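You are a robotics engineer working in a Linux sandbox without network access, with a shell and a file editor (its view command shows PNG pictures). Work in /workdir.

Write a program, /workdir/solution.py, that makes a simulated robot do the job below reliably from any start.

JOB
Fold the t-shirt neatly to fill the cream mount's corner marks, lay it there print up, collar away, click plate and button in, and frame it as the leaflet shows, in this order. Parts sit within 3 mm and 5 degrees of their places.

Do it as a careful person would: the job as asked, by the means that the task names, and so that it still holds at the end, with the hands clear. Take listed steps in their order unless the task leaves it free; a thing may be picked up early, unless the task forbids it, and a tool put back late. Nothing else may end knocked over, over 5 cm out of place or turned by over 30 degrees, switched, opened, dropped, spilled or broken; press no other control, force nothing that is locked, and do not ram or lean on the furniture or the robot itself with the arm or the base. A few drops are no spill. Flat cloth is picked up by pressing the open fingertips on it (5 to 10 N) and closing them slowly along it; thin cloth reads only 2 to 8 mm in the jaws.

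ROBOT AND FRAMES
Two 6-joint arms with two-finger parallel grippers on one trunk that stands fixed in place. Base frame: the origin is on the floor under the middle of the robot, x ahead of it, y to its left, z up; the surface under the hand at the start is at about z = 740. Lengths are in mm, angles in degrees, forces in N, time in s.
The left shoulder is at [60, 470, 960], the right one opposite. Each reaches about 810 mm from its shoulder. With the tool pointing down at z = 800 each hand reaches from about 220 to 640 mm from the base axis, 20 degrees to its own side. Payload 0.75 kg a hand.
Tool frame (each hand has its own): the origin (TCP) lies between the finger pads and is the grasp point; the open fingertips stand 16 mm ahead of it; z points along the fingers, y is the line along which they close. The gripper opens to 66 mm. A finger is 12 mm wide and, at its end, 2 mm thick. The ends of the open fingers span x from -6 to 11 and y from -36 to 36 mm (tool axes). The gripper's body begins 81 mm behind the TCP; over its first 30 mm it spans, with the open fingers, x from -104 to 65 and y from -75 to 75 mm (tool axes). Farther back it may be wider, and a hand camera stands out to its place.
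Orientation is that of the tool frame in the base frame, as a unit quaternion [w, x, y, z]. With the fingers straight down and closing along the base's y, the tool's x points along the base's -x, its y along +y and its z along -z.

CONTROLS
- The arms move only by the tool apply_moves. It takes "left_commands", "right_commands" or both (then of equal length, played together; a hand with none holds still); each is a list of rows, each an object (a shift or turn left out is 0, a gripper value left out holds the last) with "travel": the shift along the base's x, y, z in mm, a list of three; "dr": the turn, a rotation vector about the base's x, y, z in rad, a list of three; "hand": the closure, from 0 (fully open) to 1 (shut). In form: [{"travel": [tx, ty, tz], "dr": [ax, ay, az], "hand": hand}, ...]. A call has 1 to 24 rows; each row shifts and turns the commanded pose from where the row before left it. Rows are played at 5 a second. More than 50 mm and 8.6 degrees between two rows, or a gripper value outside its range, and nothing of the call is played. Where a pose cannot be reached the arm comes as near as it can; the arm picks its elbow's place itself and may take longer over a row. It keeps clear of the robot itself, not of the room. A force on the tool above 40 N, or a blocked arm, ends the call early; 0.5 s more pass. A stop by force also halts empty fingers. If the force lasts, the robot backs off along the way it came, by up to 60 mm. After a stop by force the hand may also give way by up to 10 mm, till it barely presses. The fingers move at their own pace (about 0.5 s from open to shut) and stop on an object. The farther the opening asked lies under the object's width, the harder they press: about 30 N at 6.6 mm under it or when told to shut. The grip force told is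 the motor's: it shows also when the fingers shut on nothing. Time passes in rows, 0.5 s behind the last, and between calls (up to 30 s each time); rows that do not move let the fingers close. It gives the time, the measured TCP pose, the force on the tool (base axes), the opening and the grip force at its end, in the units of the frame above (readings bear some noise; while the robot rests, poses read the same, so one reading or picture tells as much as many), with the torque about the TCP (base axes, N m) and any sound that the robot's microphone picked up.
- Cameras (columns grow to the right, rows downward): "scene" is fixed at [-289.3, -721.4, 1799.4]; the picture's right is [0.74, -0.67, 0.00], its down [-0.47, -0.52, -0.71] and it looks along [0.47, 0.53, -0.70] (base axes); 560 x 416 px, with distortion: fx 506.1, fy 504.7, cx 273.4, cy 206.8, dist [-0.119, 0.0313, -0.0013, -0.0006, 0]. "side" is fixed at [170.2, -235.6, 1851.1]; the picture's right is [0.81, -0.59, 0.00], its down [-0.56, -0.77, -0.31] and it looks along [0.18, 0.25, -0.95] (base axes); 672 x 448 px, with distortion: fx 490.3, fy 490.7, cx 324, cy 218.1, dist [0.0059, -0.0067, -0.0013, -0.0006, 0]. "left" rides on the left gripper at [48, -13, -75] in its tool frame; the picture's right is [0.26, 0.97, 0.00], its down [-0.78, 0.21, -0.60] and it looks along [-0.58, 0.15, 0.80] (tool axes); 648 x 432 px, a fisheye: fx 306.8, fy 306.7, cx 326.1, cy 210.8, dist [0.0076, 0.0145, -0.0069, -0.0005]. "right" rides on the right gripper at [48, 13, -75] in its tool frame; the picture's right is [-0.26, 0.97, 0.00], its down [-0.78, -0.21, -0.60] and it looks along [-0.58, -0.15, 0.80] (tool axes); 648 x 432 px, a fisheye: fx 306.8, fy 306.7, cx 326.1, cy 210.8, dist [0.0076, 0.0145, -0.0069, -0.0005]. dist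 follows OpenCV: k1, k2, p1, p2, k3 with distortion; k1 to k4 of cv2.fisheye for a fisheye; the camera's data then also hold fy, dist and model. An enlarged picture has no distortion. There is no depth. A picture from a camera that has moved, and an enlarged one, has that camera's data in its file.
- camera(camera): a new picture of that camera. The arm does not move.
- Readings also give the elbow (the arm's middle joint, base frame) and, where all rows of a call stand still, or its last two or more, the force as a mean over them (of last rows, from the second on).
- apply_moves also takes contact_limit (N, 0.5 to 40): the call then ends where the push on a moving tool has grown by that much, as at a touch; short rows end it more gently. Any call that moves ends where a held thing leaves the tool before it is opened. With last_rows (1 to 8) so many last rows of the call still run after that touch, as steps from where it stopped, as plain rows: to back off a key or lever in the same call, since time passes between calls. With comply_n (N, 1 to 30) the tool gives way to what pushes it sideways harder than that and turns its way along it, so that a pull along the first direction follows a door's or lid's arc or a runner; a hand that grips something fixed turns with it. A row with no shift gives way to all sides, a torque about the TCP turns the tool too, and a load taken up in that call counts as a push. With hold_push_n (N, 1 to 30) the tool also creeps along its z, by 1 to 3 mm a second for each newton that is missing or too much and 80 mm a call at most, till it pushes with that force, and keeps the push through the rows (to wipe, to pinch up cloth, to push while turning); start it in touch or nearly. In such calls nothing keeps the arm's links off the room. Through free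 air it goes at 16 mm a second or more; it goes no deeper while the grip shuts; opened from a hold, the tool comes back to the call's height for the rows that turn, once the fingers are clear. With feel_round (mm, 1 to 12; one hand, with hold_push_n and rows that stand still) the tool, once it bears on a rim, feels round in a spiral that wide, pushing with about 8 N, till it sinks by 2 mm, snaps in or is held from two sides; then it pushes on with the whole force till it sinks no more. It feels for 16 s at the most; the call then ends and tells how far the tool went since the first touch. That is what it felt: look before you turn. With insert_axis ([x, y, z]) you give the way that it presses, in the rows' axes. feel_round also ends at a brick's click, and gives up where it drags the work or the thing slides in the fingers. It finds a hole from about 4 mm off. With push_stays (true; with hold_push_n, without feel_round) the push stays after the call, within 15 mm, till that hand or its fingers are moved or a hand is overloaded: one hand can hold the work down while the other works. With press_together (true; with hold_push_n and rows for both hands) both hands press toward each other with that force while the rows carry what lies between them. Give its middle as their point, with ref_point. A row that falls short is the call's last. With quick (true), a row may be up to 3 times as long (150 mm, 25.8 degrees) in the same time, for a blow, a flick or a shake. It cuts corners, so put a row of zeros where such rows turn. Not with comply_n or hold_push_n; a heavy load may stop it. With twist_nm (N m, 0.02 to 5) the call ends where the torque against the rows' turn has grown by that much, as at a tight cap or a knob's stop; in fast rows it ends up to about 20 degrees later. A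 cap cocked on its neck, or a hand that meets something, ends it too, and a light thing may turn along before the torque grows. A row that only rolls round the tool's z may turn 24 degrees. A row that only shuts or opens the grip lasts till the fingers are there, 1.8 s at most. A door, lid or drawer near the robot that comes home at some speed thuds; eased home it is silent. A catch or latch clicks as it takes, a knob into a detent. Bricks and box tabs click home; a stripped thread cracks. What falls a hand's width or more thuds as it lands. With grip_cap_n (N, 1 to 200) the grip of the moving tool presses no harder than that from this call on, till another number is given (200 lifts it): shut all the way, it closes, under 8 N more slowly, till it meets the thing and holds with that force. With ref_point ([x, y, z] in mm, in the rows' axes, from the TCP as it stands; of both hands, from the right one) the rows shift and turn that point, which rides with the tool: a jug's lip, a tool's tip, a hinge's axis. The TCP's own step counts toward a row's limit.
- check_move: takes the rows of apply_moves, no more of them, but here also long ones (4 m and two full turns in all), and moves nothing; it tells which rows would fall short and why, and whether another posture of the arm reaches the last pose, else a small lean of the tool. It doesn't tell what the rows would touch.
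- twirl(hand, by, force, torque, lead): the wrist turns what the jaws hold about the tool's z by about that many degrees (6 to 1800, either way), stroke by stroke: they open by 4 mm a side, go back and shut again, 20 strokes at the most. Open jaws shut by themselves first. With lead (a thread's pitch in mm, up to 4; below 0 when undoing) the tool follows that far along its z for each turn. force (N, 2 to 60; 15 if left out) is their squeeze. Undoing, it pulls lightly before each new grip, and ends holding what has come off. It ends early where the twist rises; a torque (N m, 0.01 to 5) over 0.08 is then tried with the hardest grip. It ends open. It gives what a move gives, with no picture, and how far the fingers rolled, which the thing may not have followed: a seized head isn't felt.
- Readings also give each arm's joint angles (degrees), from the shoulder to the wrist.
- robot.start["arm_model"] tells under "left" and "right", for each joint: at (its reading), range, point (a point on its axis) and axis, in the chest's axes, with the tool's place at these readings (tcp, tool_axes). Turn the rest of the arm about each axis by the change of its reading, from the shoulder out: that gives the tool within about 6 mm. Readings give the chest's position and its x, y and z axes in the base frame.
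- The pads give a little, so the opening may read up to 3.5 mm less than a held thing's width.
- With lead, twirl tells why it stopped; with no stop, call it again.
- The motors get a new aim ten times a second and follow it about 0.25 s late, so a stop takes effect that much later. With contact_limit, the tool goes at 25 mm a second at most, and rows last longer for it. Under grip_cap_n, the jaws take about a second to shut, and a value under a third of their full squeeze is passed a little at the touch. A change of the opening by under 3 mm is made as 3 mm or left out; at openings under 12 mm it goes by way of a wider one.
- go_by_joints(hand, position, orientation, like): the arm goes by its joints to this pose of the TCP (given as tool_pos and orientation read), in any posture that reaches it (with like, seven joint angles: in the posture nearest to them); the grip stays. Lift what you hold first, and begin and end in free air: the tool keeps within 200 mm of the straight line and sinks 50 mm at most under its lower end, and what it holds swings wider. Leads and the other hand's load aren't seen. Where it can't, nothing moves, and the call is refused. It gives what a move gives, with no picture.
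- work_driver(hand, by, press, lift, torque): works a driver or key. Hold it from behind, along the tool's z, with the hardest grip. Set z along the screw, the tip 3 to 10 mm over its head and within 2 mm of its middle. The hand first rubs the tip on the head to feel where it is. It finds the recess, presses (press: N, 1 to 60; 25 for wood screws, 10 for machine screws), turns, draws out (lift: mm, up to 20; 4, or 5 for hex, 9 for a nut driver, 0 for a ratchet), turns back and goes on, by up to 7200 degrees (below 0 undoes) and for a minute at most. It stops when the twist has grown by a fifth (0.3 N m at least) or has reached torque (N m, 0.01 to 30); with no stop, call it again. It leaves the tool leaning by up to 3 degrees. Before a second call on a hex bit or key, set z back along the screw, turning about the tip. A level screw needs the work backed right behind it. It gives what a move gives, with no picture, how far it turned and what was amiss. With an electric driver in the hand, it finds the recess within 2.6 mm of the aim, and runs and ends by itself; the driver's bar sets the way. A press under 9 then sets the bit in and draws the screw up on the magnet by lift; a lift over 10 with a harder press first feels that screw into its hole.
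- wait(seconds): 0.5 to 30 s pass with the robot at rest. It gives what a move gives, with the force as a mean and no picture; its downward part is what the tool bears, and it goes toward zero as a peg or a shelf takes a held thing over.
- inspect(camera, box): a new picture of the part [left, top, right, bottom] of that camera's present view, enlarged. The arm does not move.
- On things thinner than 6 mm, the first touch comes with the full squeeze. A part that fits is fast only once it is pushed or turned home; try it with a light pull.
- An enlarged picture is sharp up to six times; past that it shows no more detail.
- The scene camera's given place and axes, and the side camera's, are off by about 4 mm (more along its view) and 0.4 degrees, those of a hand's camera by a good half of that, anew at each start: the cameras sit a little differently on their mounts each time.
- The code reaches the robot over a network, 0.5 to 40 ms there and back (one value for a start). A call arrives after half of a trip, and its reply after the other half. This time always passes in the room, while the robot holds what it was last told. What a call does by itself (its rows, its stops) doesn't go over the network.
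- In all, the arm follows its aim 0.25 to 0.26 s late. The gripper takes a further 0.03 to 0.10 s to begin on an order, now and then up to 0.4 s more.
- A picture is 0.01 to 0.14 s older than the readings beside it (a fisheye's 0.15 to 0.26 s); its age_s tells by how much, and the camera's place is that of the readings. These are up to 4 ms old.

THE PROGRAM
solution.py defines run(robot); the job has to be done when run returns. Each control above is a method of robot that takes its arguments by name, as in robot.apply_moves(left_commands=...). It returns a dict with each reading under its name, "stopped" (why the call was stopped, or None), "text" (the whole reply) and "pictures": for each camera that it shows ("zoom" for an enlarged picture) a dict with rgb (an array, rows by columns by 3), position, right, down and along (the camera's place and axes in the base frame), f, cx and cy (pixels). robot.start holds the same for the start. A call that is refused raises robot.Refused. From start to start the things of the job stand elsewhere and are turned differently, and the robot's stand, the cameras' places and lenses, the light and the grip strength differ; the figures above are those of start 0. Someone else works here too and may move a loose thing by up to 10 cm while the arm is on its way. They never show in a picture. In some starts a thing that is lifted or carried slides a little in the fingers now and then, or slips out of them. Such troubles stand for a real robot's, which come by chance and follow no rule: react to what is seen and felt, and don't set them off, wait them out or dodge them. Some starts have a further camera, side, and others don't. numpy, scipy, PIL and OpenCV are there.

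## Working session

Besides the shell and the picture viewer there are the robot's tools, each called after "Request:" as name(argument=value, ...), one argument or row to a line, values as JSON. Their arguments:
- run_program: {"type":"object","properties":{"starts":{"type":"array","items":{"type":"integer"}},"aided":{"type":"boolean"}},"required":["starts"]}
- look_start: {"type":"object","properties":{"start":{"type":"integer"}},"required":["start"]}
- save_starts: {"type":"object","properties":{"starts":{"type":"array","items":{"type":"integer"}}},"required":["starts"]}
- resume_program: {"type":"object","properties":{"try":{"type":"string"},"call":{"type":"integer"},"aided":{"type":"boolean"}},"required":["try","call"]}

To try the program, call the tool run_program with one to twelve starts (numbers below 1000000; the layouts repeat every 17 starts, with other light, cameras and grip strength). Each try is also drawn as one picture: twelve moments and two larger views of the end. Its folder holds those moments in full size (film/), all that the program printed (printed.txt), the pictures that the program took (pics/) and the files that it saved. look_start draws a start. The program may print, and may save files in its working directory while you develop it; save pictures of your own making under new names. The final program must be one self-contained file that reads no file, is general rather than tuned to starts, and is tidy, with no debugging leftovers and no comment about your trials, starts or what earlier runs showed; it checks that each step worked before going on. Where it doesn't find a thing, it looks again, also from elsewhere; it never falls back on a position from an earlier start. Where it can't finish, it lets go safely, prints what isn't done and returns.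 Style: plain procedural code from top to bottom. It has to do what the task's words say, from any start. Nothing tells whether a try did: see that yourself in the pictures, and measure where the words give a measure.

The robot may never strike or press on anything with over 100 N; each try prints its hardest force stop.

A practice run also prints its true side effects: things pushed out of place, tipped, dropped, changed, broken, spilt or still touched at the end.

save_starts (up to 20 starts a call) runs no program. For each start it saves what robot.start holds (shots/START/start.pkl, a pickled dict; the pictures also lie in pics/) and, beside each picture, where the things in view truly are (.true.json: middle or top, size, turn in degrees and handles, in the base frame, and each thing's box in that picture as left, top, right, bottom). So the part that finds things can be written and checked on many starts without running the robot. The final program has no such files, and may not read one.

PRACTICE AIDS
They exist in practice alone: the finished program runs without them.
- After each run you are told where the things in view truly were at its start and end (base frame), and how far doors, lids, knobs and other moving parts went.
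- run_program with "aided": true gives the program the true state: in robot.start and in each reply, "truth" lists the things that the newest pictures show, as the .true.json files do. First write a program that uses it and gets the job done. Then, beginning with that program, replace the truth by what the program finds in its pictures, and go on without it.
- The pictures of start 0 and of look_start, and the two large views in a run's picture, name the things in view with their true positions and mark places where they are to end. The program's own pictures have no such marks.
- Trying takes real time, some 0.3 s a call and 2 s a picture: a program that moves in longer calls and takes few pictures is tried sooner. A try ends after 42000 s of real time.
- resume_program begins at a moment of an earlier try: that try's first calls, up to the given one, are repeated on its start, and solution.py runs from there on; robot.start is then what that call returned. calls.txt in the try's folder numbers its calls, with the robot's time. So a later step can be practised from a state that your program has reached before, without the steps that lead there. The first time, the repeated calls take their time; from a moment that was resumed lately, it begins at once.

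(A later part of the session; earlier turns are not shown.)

Request:
run_program(
  starts=[357,358,361,362,363,364,365,366,368,369,371,373],
  aided=true,
)

```text
start 357: the program ran to its end; ended at 394 s after 276 calls; force stops 0; side effects: none; picture: runs/058_start357/film.png
truly, at the start (base frame, mm): yellow baby t-shirt middle [451.0, 34.0, 763.0], its own corners (two of the hem, then the upper outer ends) [[493.0, -27.0, 775.0], [345.0, 8.0, 742.0], [461.0, 130.0, 741.0], [516.0, -16.0, 767.0]], the middle of its top edge [504.0, -27.0, 742.0], 25% lying open; open box frame middle [418.0, 362.0, 764.0], turned -8.0 degrees; keepsake plate middle [308.0, -364.0, 749.0], turned -121.0 degrees; keepsake button middle [310.0, -100.0, 748.0], turned 101.0 degrees; peg holder middle [233.0, -253.0, 744.0], turned -90.0 degrees; leaflet middle [734.0, 12.0, 873.0], turned -86.0 degrees
truly, at the end (base frame, mm): yellow baby t-shirt middle [400.0, -249.0, 762.0], its own corners (two of the hem, then the upper outer ends) [[472.0, -247.0, 760.0], [485.0, -266.0, 764.0], [389.0, -279.0, 760.0], [428.0, -206.0, 759.0]], the middle of its top edge [477.0, -269.0, 764.0], 25% lying open; open box frame middle [410.0, -247.0, 764.0], turned -90.0 degrees; keepsake plate middle [291.0, -248.0, 750.0], turned -90.0 degrees; keepsake button middle [529.0, -248.0, 751.0], turned 71.0 degrees
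Done.

start 358: the program ran to its end; ended at 376 s after 272 calls; force stops 0; side effects: none; picture: runs/058_start358/film.png
truly, at the start (base frame, mm): yellow baby t-shirt middle [513.0, 73.0, 763.0], its own corners (two of the hem, then the upper outer ends) [[569.0, 24.0, 775.0], [417.0, 23.0, 742.0], [499.0, 169.0, 741.0], [588.0, 41.0, 767.0]], the middle of its top edge [579.0, 28.0, 742.0], 25% lying open; open box frame middle [546.0, 377.0, 764.0], turned -80.0 degrees; keepsake plate middle [593.0, -114.0, 748.0], turned -100.0 degrees; keepsake button middle [363.0, -364.0, 748.0], turned 170.0 degrees; peg holder middle [333.0, -252.0, 744.0], turned -90.0 degrees
truly, at the end (base frame, mm): yellow baby t-shirt middle [500.0, -248.0, 762.0], its own corners (two of the hem, then the upper outer ends) [[582.0, -238.0, 762.0], [576.0, -264.0, 758.0], [512.0, -302.0, 759.0], [517.0, -242.0, 756.0]], the middle of its top edge [581.0, -243.0, 766.0], 26% lying open; open box frame middle [512.0, -249.0, 764.0], turned -90.0 degrees; keepsake plate middle [391.0, -247.0, 750.0], turned -90.0 degrees; keepsake button middle [629.0, -247.0, 751.0], turned 174.0 degrees
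Done.

start 361: the program ran to its end; ended at 463 s after 335 calls; force stops 0; side effects: none; picture: runs/058_start361/film.png
truly, at the start (base frame, mm): yellow baby t-shirt middle [513.0, -127.0, 763.0], its own corners (two of the hem, then the upper outer ends) [[569.0, -176.0, 775.0], [417.0, -177.0, 742.0], [499.0, -31.0, 741.0], [588.0, -159.0, 767.0]], the middle of its top edge [579.0, -172.0, 742.0], 25% lying open; open box frame middle [529.0, 120.0, 764.0], turned 92.0 degrees; keepsake plate middle [474.0, -260.0, 748.0], turned -100.0 degrees; keepsake button middle [317.0, -188.0, 748.0], turned -140.0 degrees; peg holder middle [333.0, -452.0, 744.0], turned -90.0 degrees; leaflet middle [793.0, -270.0, 873.0], turned -79.0 degrees
truly, at the end (base frame, mm): yellow baby t-shirt middle [500.0, -445.0, 763.0], its own corners (two of the hem, then the upper outer ends) [[556.0, -418.0, 757.0], [579.0, -465.0, 760.0], [508.0, -470.0, 758.0], [534.0, -407.0, 758.0]], the middle of its top edge [586.0, -472.0, 757.0], 26% lying open; open box frame middle [511.0, -446.0, 764.0], turned 90.0 degrees; keepsake plate middle [391.0, -447.0, 750.0], turned -90.0 degrees; keepsake button middle [629.0, -447.0, 751.0], turned 173.0 degrees; peg holder middle [333.0, -452.0, 744.0], turned -90.0 degrees
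Done.

start 362: the program ran to its end; ended at 490 s after 355 calls; force stops 0; side effects: none; picture: runs/058_start362/film.png
truly, at the start (base frame, mm): yellow baby t-shirt middle [470.0, -33.0, 763.0], its own corners (two of the hem, then the upper outer ends) [[535.0, -68.0, 774.0], [391.0, -110.0, 752.0], [435.0, 62.0, 741.0], [553.0, -45.0, 767.0]], the middle of its top edge [545.0, -64.0, 742.0], 26% lying open; open box frame middle [450.0, 295.0, 764.0], turned 5.0 degrees; keepsake plate middle [409.0, -146.0, 747.0], turned -103.0 degrees; keepsake button middle [318.0, -327.0, 748.0], turned 86.0 degrees; peg holder middle [283.0, -302.0, 744.0], turned -90.0 degrees; leaflet middle [706.0, 1.0, 873.0], turned -92.0 degrees
truly, at the end (base frame, mm): yellow baby t-shirt middle [451.0, -295.0, 762.0], its own corners (two of the hem, then the upper outer ends) [[523.0, -279.0, 763.0], [521.0, -291.0, 762.0], [455.0, -338.0, 757.0], [459.0, -279.0, 764.0]], the middle of its top edge [533.0, -307.0, 760.0], 25% lying open; open box frame middle [461.0, -297.0, 764.0], turned -90.0 degrees; keepsake plate middle [341.0, -297.0, 750.0], turned -90.0 degrees; keepsake button middle [579.0, -297.0, 751.0], turned -94.0 degrees
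Done.

start 363: the program ran to its end; ended at 996 s after 745 calls; force stops 0; side effects: none; picture: runs/058_start363/film.png
truly, at the start (base frame, mm): yellow baby t-shirt middle [481.0, -27.0, 763.0], its own corners (two of the hem, then the upper outer ends) [[542.0, -68.0, 775.0], [392.0, -89.0, 742.0], [454.0, 67.0, 741.0], [559.0, -48.0, 767.0]], the middle of its top edge [552.0, -63.0, 742.0], 25% lying open; open box frame middle [407.0, 307.0, 764.0], turned 6.0 degrees; keepsake plate middle [336.0, -92.0, 748.0], turned -62.0 degrees; keepsake button middle [340.0, -168.0, 748.0], turned 50.0 degrees; peg holder middle [283.0, -303.0, 744.0], turned -90.0 degrees; leaflet middle [706.0, -6.0, 873.0], turned -88.0 degrees
truly, at the end (base frame, mm): yellow baby t-shirt middle [447.0, -303.0, 763.0], its own corners (two of the hem, then the upper outer ends) [[539.0, -290.0, 766.0], [518.0, -348.0, 761.0], [436.0, -329.0, 758.0], [442.0, -251.0, 758.0]], the middle of its top edge [527.0, -306.0, 766.0], 26% lying open; open box frame middle [430.0, 329.0, 764.0], turned 90.0 degrees; keepsake plate middle [341.0, -298.0, 750.0], turned -90.0 degrees; keepsake button middle [579.0, -297.0, 752.0], turned 114.0 degrees
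Not done: click the button in, set the frame (the button did not click in).

start 364: the program ran to its end; ended at 404 s after 287 calls; force stops 0; side effects: none; picture: runs/058_start364/film.png
truly, at the start (base frame, mm): yellow baby t-shirt middle [507.0, -26.0, 763.0], its own corners (two of the hem, then the upper outer ends) [[551.0, -85.0, 775.0], [403.0, -55.0, 742.0], [513.0, 71.0, 741.0], [574.0, -73.0, 767.0]], the middle of its top edge [562.0, -85.0, 742.0], 25% lying open; open box frame middle [484.0, 310.0, 764.0], turned -67.0 degrees; keepsake plate middle [329.0, -140.0, 748.0], turned -120.0 degrees; keepsake button middle [292.0, -430.0, 748.0], turned 155.0 degrees; peg holder middle [283.0, -303.0, 744.0], turned -90.0 degrees
truly, at the end (base frame, mm): yellow baby t-shirt middle [451.0, -298.0, 762.0], its own corners (two of the hem, then the upper outer ends) [[523.0, -291.0, 759.0], [522.0, -345.0, 760.0], [449.0, -327.0, 759.0], [465.0, -287.0, 760.0]], the middle of its top edge [533.0, -311.0, 754.0], 25% lying open; open box frame middle [460.0, -296.0, 764.0], turned -90.0 degrees; keepsake plate middle [341.0, -298.0, 750.0], turned -90.0 degrees; keepsake button middle [579.0, -298.0, 751.0], turned -140.0 degrees
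Done.

start 365: the program ran to its end; ended at 489 s after 362 calls; force stops 1, the hardest at 47 N; side effects: none; picture: runs/058_start365/film.png
truly, at the start (base frame, mm): yellow baby t-shirt middle [471.0, -216.0, 763.0], its own corners (two of the hem, then the upper outer ends) [[535.0, -253.0, 774.0], [386.0, -289.0, 745.0], [438.0, -122.0, 741.0], [553.0, -231.0, 767.0]], the middle of its top edge [545.0, -250.0, 742.0], 26% lying open; open box frame middle [428.0, 134.0, 764.0], turned 101.0 degrees; keepsake plate middle [401.0, -323.0, 748.0], turned 39.0 degrees; keepsake button middle [318.0, -117.0, 748.0], turned 48.0 degrees; peg holder middle [283.0, -503.0, 744.0], turned -90.0 degrees; leaflet middle [739.0, -115.0, 873.0], turned -96.0 degrees
truly, at the end (base frame, mm): yellow baby t-shirt middle [452.0, -504.0, 762.0], its own corners (two of the hem, then the upper outer ends) [[532.0, -494.0, 761.0], [536.0, -519.0, 764.0], [450.0, -551.0, 761.0], [475.0, -469.0, 763.0]], the middle of its top edge [528.0, -523.0, 762.0], 26% lying open; open box frame middle [461.0, -496.0, 764.0], turned 90.0 degrees; keepsake plate middle [341.0, -498.0, 750.0], turned -90.0 degrees; keepsake button middle [579.0, -498.0, 751.0], turned -10.0 degrees; peg holder middle [283.0, -503.0, 744.0], turned -90.0 degrees
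Done.

start 366: the program ran to its end; ended at 656 s after 625 calls; force stops 0; side effects: none; picture: runs/058_start366/film.png
truly, at the start (base frame, mm): yellow baby t-shirt middle [558.0, 34.0, 763.0], its own corners (two of the hem, then the upper outer ends) [[622.0, -3.0, 775.0], [474.0, -34.0, 742.0], [525.0, 126.0, 741.0], [638.0, 18.0, 767.0]], the middle of its top edge [632.0, 3.0, 742.0], 25% lying open; open box frame middle [482.0, 337.0, 764.0], turned 70.0 degrees; keepsake plate middle [387.0, -53.0, 748.0], turned -170.0 degrees; keepsake button middle [286.0, -380.0, 748.0], turned -54.0 degrees; peg holder middle [333.0, -253.0, 744.0], turned -90.0 degrees
truly, at the end (base frame, mm): 
Not done: fold the shirt, lay it on the mount, click the plate in, click the button in, set the frame (plate or button was not found).

start 368: the program ran to its end; ended at 432 s after 299 calls; force stops 0; side effects: none; picture: runs/058_start368/film.png
truly, at the start (base frame, mm): yellow baby t-shirt middle [513.0, 73.0, 763.0], its own corners (two of the hem, then the upper outer ends) [[569.0, 24.0, 775.0], [417.0, 23.0, 742.0], [499.0, 169.0, 741.0], [588.0, 41.0, 767.0]], the middle of its top edge [579.0, 28.0, 742.0], 25% lying open; open box frame middle [545.0, 365.0, 764.0], turned 120.0 degrees; keepsake plate middle [546.0, -116.0, 748.0], turned 103.0 degrees; keepsake button middle [344.0, -137.0, 748.0], turned 35.0 degrees; peg holder middle [333.0, -252.0, 744.0], turned -90.0 degrees
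truly, at the end (base frame, mm): yellow baby t-shirt middle [505.0, -250.0, 763.0], its own corners (two of the hem, then the upper outer ends) [[576.0, -235.0, 759.0], [581.0, -268.0, 764.0], [505.0, -276.0, 758.0], [528.0, -224.0, 758.0]], the middle of its top edge [579.0, -266.0, 767.0], 24% lying open; open box frame middle [511.0, -247.0, 764.0], turned 90.0 degrees; keepsake plate middle [391.0, -247.0, 750.0], turned -90.0 degrees; keepsake button middle [629.0, -247.0, 751.0], turned 11.0 degrees
Done.

start 369: the program ran to its end; ended at 474 s after 312 calls; force stops 0; side effects: none; picture: runs/058_start369/film.png
truly, at the start (base frame, mm): yellow baby t-shirt middle [463.0, 123.0, 763.0], its own corners (two of the hem, then the upper outer ends) [[519.0, 74.0, 775.0], [367.0, 72.0, 742.0], [449.0, 218.0, 741.0], [538.0, 91.0, 767.0]], the middle of its top edge [529.0, 78.0, 742.0], 25% lying open; open box frame middle [491.0, 405.0, 764.0], turned 97.0 degrees; keepsake plate middle [543.0, -59.0, 748.0], turned 2.0 degrees; keepsake button middle [302.0, -327.0, 748.0], turned -3.0 degrees; peg holder middle [283.0, -203.0, 744.0], turned -90.0 degrees
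truly, at the end (base frame, mm): yellow baby t-shirt middle [449.0, -200.0, 761.0], its own corners (two of the hem, then the upper outer ends) [[533.0, -196.0, 760.0], [519.0, -217.0, 758.0], [467.0, -237.0, 758.0], [448.0, -181.0, 763.0]], the middle of its top edge [529.0, -189.0, 763.0], 26% lying open; open box frame middle [461.0, -197.0, 764.0], turned 90.0 degrees; keepsake plate middle [341.0, -198.0, 750.0], turned -90.0 degrees; keepsake button middle [579.0, -198.0, 751.0], turned 39.0 degrees
Done.

start 371: the program ran to its end; ended at 475 s after 340 calls; force stops 0; side effects: none; picture: runs/058_start371/film.png
truly, at the start (base frame, mm): yellow baby t-shirt middle [555.0, -116.0, 763.0], its own corners (two of the hem, then the upper outer ends) [[609.0, -166.0, 775.0], [458.0, -164.0, 742.0], [543.0, -19.0, 741.0], [629.0, -149.0, 767.0]], the middle of its top edge [620.0, -163.0, 742.0], 25% lying open; open box frame middle [553.0, 200.0, 764.0], turned -2.0 degrees; keepsake plate middle [393.0, -148.0, 748.0], turned 61.0 degrees; keepsake button middle [359.0, -270.0, 748.0], turned 39.0 degrees; peg holder middle [383.0, -403.0, 744.0], turned -90.0 degrees
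truly, at the end (base frame, mm): yellow baby t-shirt middle [549.0, -394.0, 762.0], its own corners (two of the hem, then the upper outer ends) [[635.0, -388.0, 766.0], [613.0, -414.0, 764.0], [542.0, -405.0, 758.0], [552.0, -347.0, 761.0]], the middle of its top edge [630.0, -381.0, 770.0], 26% lying open; open box frame middle [561.0, -398.0, 764.0], turned -90.0 degrees; keepsake plate middle [441.0, -398.0, 750.0], turned -90.0 degrees; keepsake button middle [679.0, -398.0, 751.0], turned 13.0 degrees; peg holder middle [383.0, -403.0, 744.0], turned -90.0 degrees
Done.

start 373: the program ran to its end; ended at 562 s after 396 calls; force stops 0; side effects: none; picture: runs/058_start373/film.png
truly, at the start (base frame, mm): yellow baby t-shirt middle [513.0, 73.0, 763.0], its own corners (two of the hem, then the upper outer ends) [[569.0, 24.0, 775.0], [417.0, 23.0, 742.0], [499.0, 169.0, 741.0], [588.0, 41.0, 767.0]], the middle of its top edge [579.0, 28.0, 742.0], 25% lying open; open box frame middle [556.0, 330.0, 764.0], turned 105.0 degrees; keepsake plate middle [515.0, -100.0, 748.0], turned 8.0 degrees; keepsake button middle [336.0, -375.0, 748.0], turned 160.0 degrees; peg holder middle [333.0, -252.0, 744.0], turned -90.0 degrees
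truly, at the end (base frame, mm): yellow baby t-shirt middle [502.0, -249.0, 762.0], its own corners (two of the hem, then the upper outer ends) [[579.0, -243.0, 759.0], [577.0, -271.0, 764.0], [504.0, -274.0, 759.0], [527.0, -192.0, 762.0]], the middle of its top edge [583.0, -260.0, 764.0], 26% lying open; open box frame middle [511.0, -246.0, 764.0], turned 90.0 degrees; keepsake plate middle [391.0, -247.0, 750.0], turned -90.0 degrees; keepsake button middle [629.0, -247.0, 751.0], turned 102.0 degrees
Done.
```

```bash
cd /workdir; tools/parts 58; tools/cloth 58
```

```text
357 | take b0/0 psi13(13/11) put | take p4/3 pecks5:1.1,5.2 press17! | take b0/0 psi12(11/10) pecks1:0.0,5.5 press17!
358 | take p1/0 put | take p1/0 pecks1:0.0,5.7 press17! | take b0/0 psi12(11/10) pecks1:0.0,3.8 press17!
361 | take p2/0 put | take b0/0 psi14(14/11) put | take p1/0 pecks1:0.0,5.5 press17! | take b0/1 psi13(13/11) pecks1:0.0,5.4 press17!
362 | take b32/33 psi23(23/24) put | take p38/38 put | take p2/1 pecks4:0.3,5.7 press17! | take b0/0 psi12(12/10) pecks1:0.0,5.1 press17!
363 | take p1/0 put | take b0/0 psi15(15/11) put | take p1/0 pecks1:0.0,5.9 press17! | take b0/0 psi15(15/11) pecks3:1.1,4.1 | take b180/0 psi-13(13/14) pecks6:0.2,5.5 | take b180/0 psi-13(13/15) pecks1:0.0,5.7 | take b180/0 psi-14(13/15) pecks5:0.4,4.7 | take b180/0 psi-15(15/17) put | take b0/0 psi15(14/11) pecks1:0.0,5.3 | take b180/0 psi-14(13/14) pecks6:0.8,5.2 | take b180/0 psi-14(13/15) pecks1:0.0,5.9 | take b180/0 psi-14(13/14) pecks5:0.1,5.4 | take b180/0 psi-14(13/15) pecks1:0.0,5.4
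364 | take p1/0 put | take p2/0 pecks1:0.0,5.3 press17! | take b0/0 psi14(13/11) pecks4:0.3,4.6 press17!
365 STOP#31 | take b0/0 psi12(12/11) put | take p38/38 put | take p1/1 pecks3:2.0,6.4 press17! | take b0/0 psi13(13/11) pecks1:0.0,5.3 press17!
366 | take p2/0 put
368 | take p1/0 put | take b0/0 psi13(14/11) put | take p2/0 pecks1:0.0,4.7 press17! | take b0/0 psi12(11/10) pecks1:0.0,5.9 press17!
369 | take p1/0 put | take p1/0 pecks1:0.0,5.6 press17! | take b0/0 psi13(13/11) pecks2:0.0,4.3 press17!
371 | take p1/0 put | take b0/0 psi12(12/11) put | take p1/0 pecks1:0.0,4.9 press17! | take b0/0 psi13(14/11) pecks1:0.0,5.9 press17!
373 | take p2/0 put | take p1/0 pecks7:2.1,7.3 press17 press23! | take b0/0 psi13(13/10) STOP#222left | take b180/180 MISSED 2.6 | take b180/180 MISSED 2.6 | take b32/32 psi40(41/42) put | take b0/0 psi12(12/12) pecks2:0.0,6.1 press17 press23!
```

View /tmp/m.png

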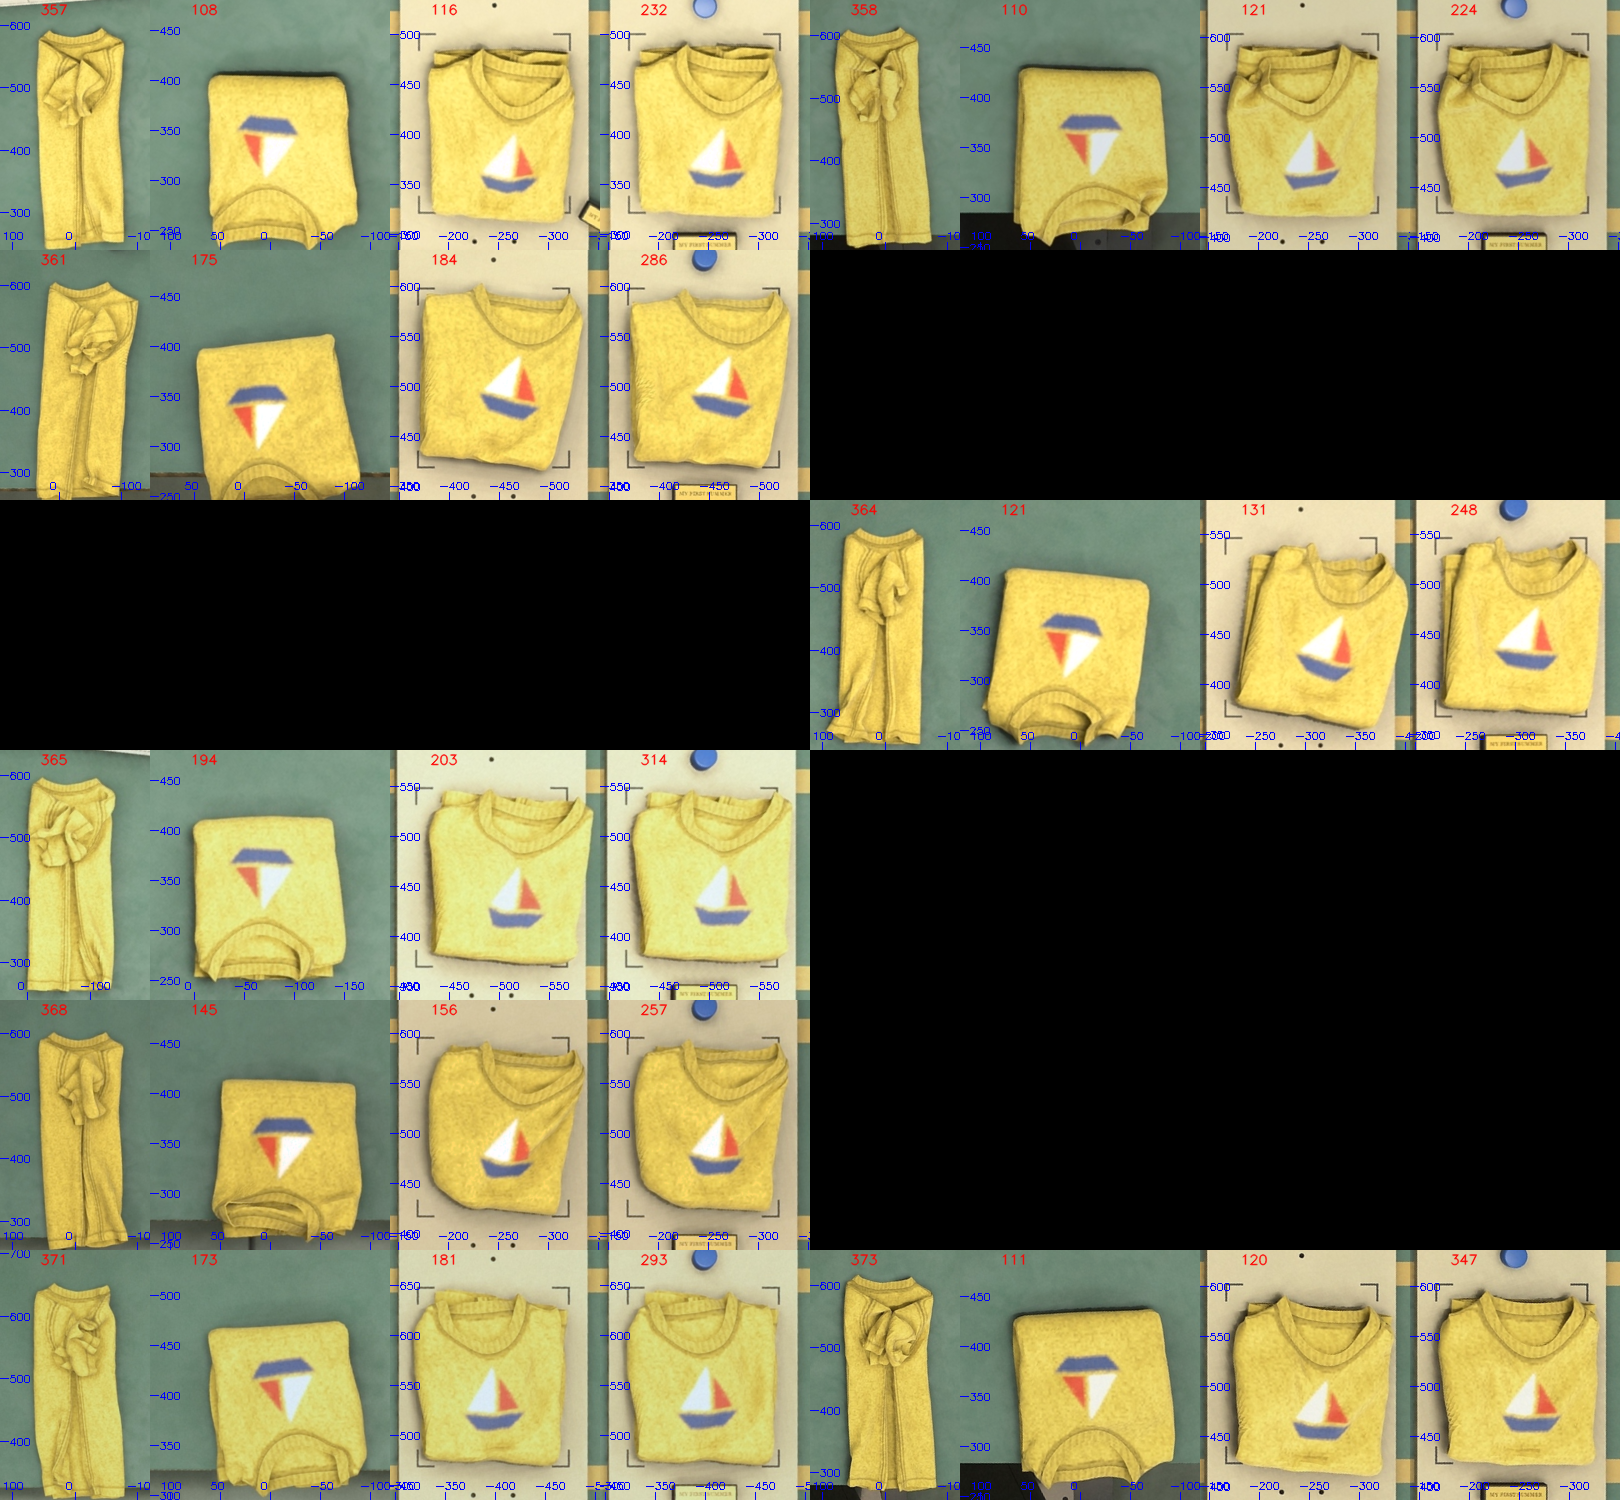

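```bash
cd /workdir; ls; ls dev tools; wc -l dev/*.py; cat tools/cloth; cat tools/b; cat dev/full.txt
```

```text
__pycache__
dev
old
pics
runs
shots
solution.py
start0
tools
dev:
an.py
base.py
devtools.py
e034.txt
e050.txt
full.txt
geo.py
p_1vision.py
p_2calib.py
p_3things.py
p_4parts.py
p_5frame.py
p_6shirt.py
p_7fold.py
p_8run.py

tools:
__pycache__
b
cloth
g
l
mont.py
moves
o
parts
rep.py
v
   67 dev/an.py
  292 dev/base.py
  116 dev/devtools.py
   18 dev/geo.py
  192 dev/p_1vision.py
  185 dev/p_2calib.py
  184 dev/p_3things.py
  378 dev/p_4parts.py
  122 dev/p_5frame.py
  143 dev/p_6shirt.py
  295 dev/p_7fold.py
   31 dev/p_8run.py
 2023 total
#!/usr/bin/env python3
# tools/cloth RUN [starts]: per start the strip, the packet after the half fold, first and last look on the mount
exec(open('/workdir/dev/an.py').read())
ims=[]; only=sys.argv[2].split(',') if len(sys.argv)>2 else None
for run in runs_of(int(sys.argv[1])):
    s=run.split('start')[1]
    if only and s not in only: continue
    fo=named(run,'follow'); fp=named(run,'findpacket')
    row=[]
    if len(fo)>1:
        c=shot(run,fo[1]); row.append(plan_view(c,S.edge-30,S.edge+370,S.lane-120,S.lane+120,1.6,750,s))
    else: row.append(np.zeros((250,150,3),np.uint8))
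    for k,n in enumerate(fp[:2]+fp[-1:] if len(fp)>1 else fp):
        c=shot(run,n); o=vec(S.edge+85,S.lane) if k==0 else S.mount
        row.append(plan_view(c,o[0]-125,o[0]+125,o[1]-(105 if k else 120),o[1]+(105 if k else 120),1,757,str(n)))
    im=np.hstack([r[:250] for r in row]); ims.append(np.pad(im,((0,0),(0,max(0,810-im.shape[1])),(0,0)))[:,:810])
mont(ims,cols=2,w=810)
#!/bin/bash
# usage: tools/b exp.py  (experiment on stdin if no file)
cd /workdir
cat dev/base.py $(ls dev/p_*.py 2>/dev/null) dev/devtools.py > solution.py
cat >> solution.py
python3 -m py_compile solution.py && date
job = run
def run(r):
    global begin
    dev_begin(r); begin=lambda g: None
    main(r,lambda: job(robot)); done()
```

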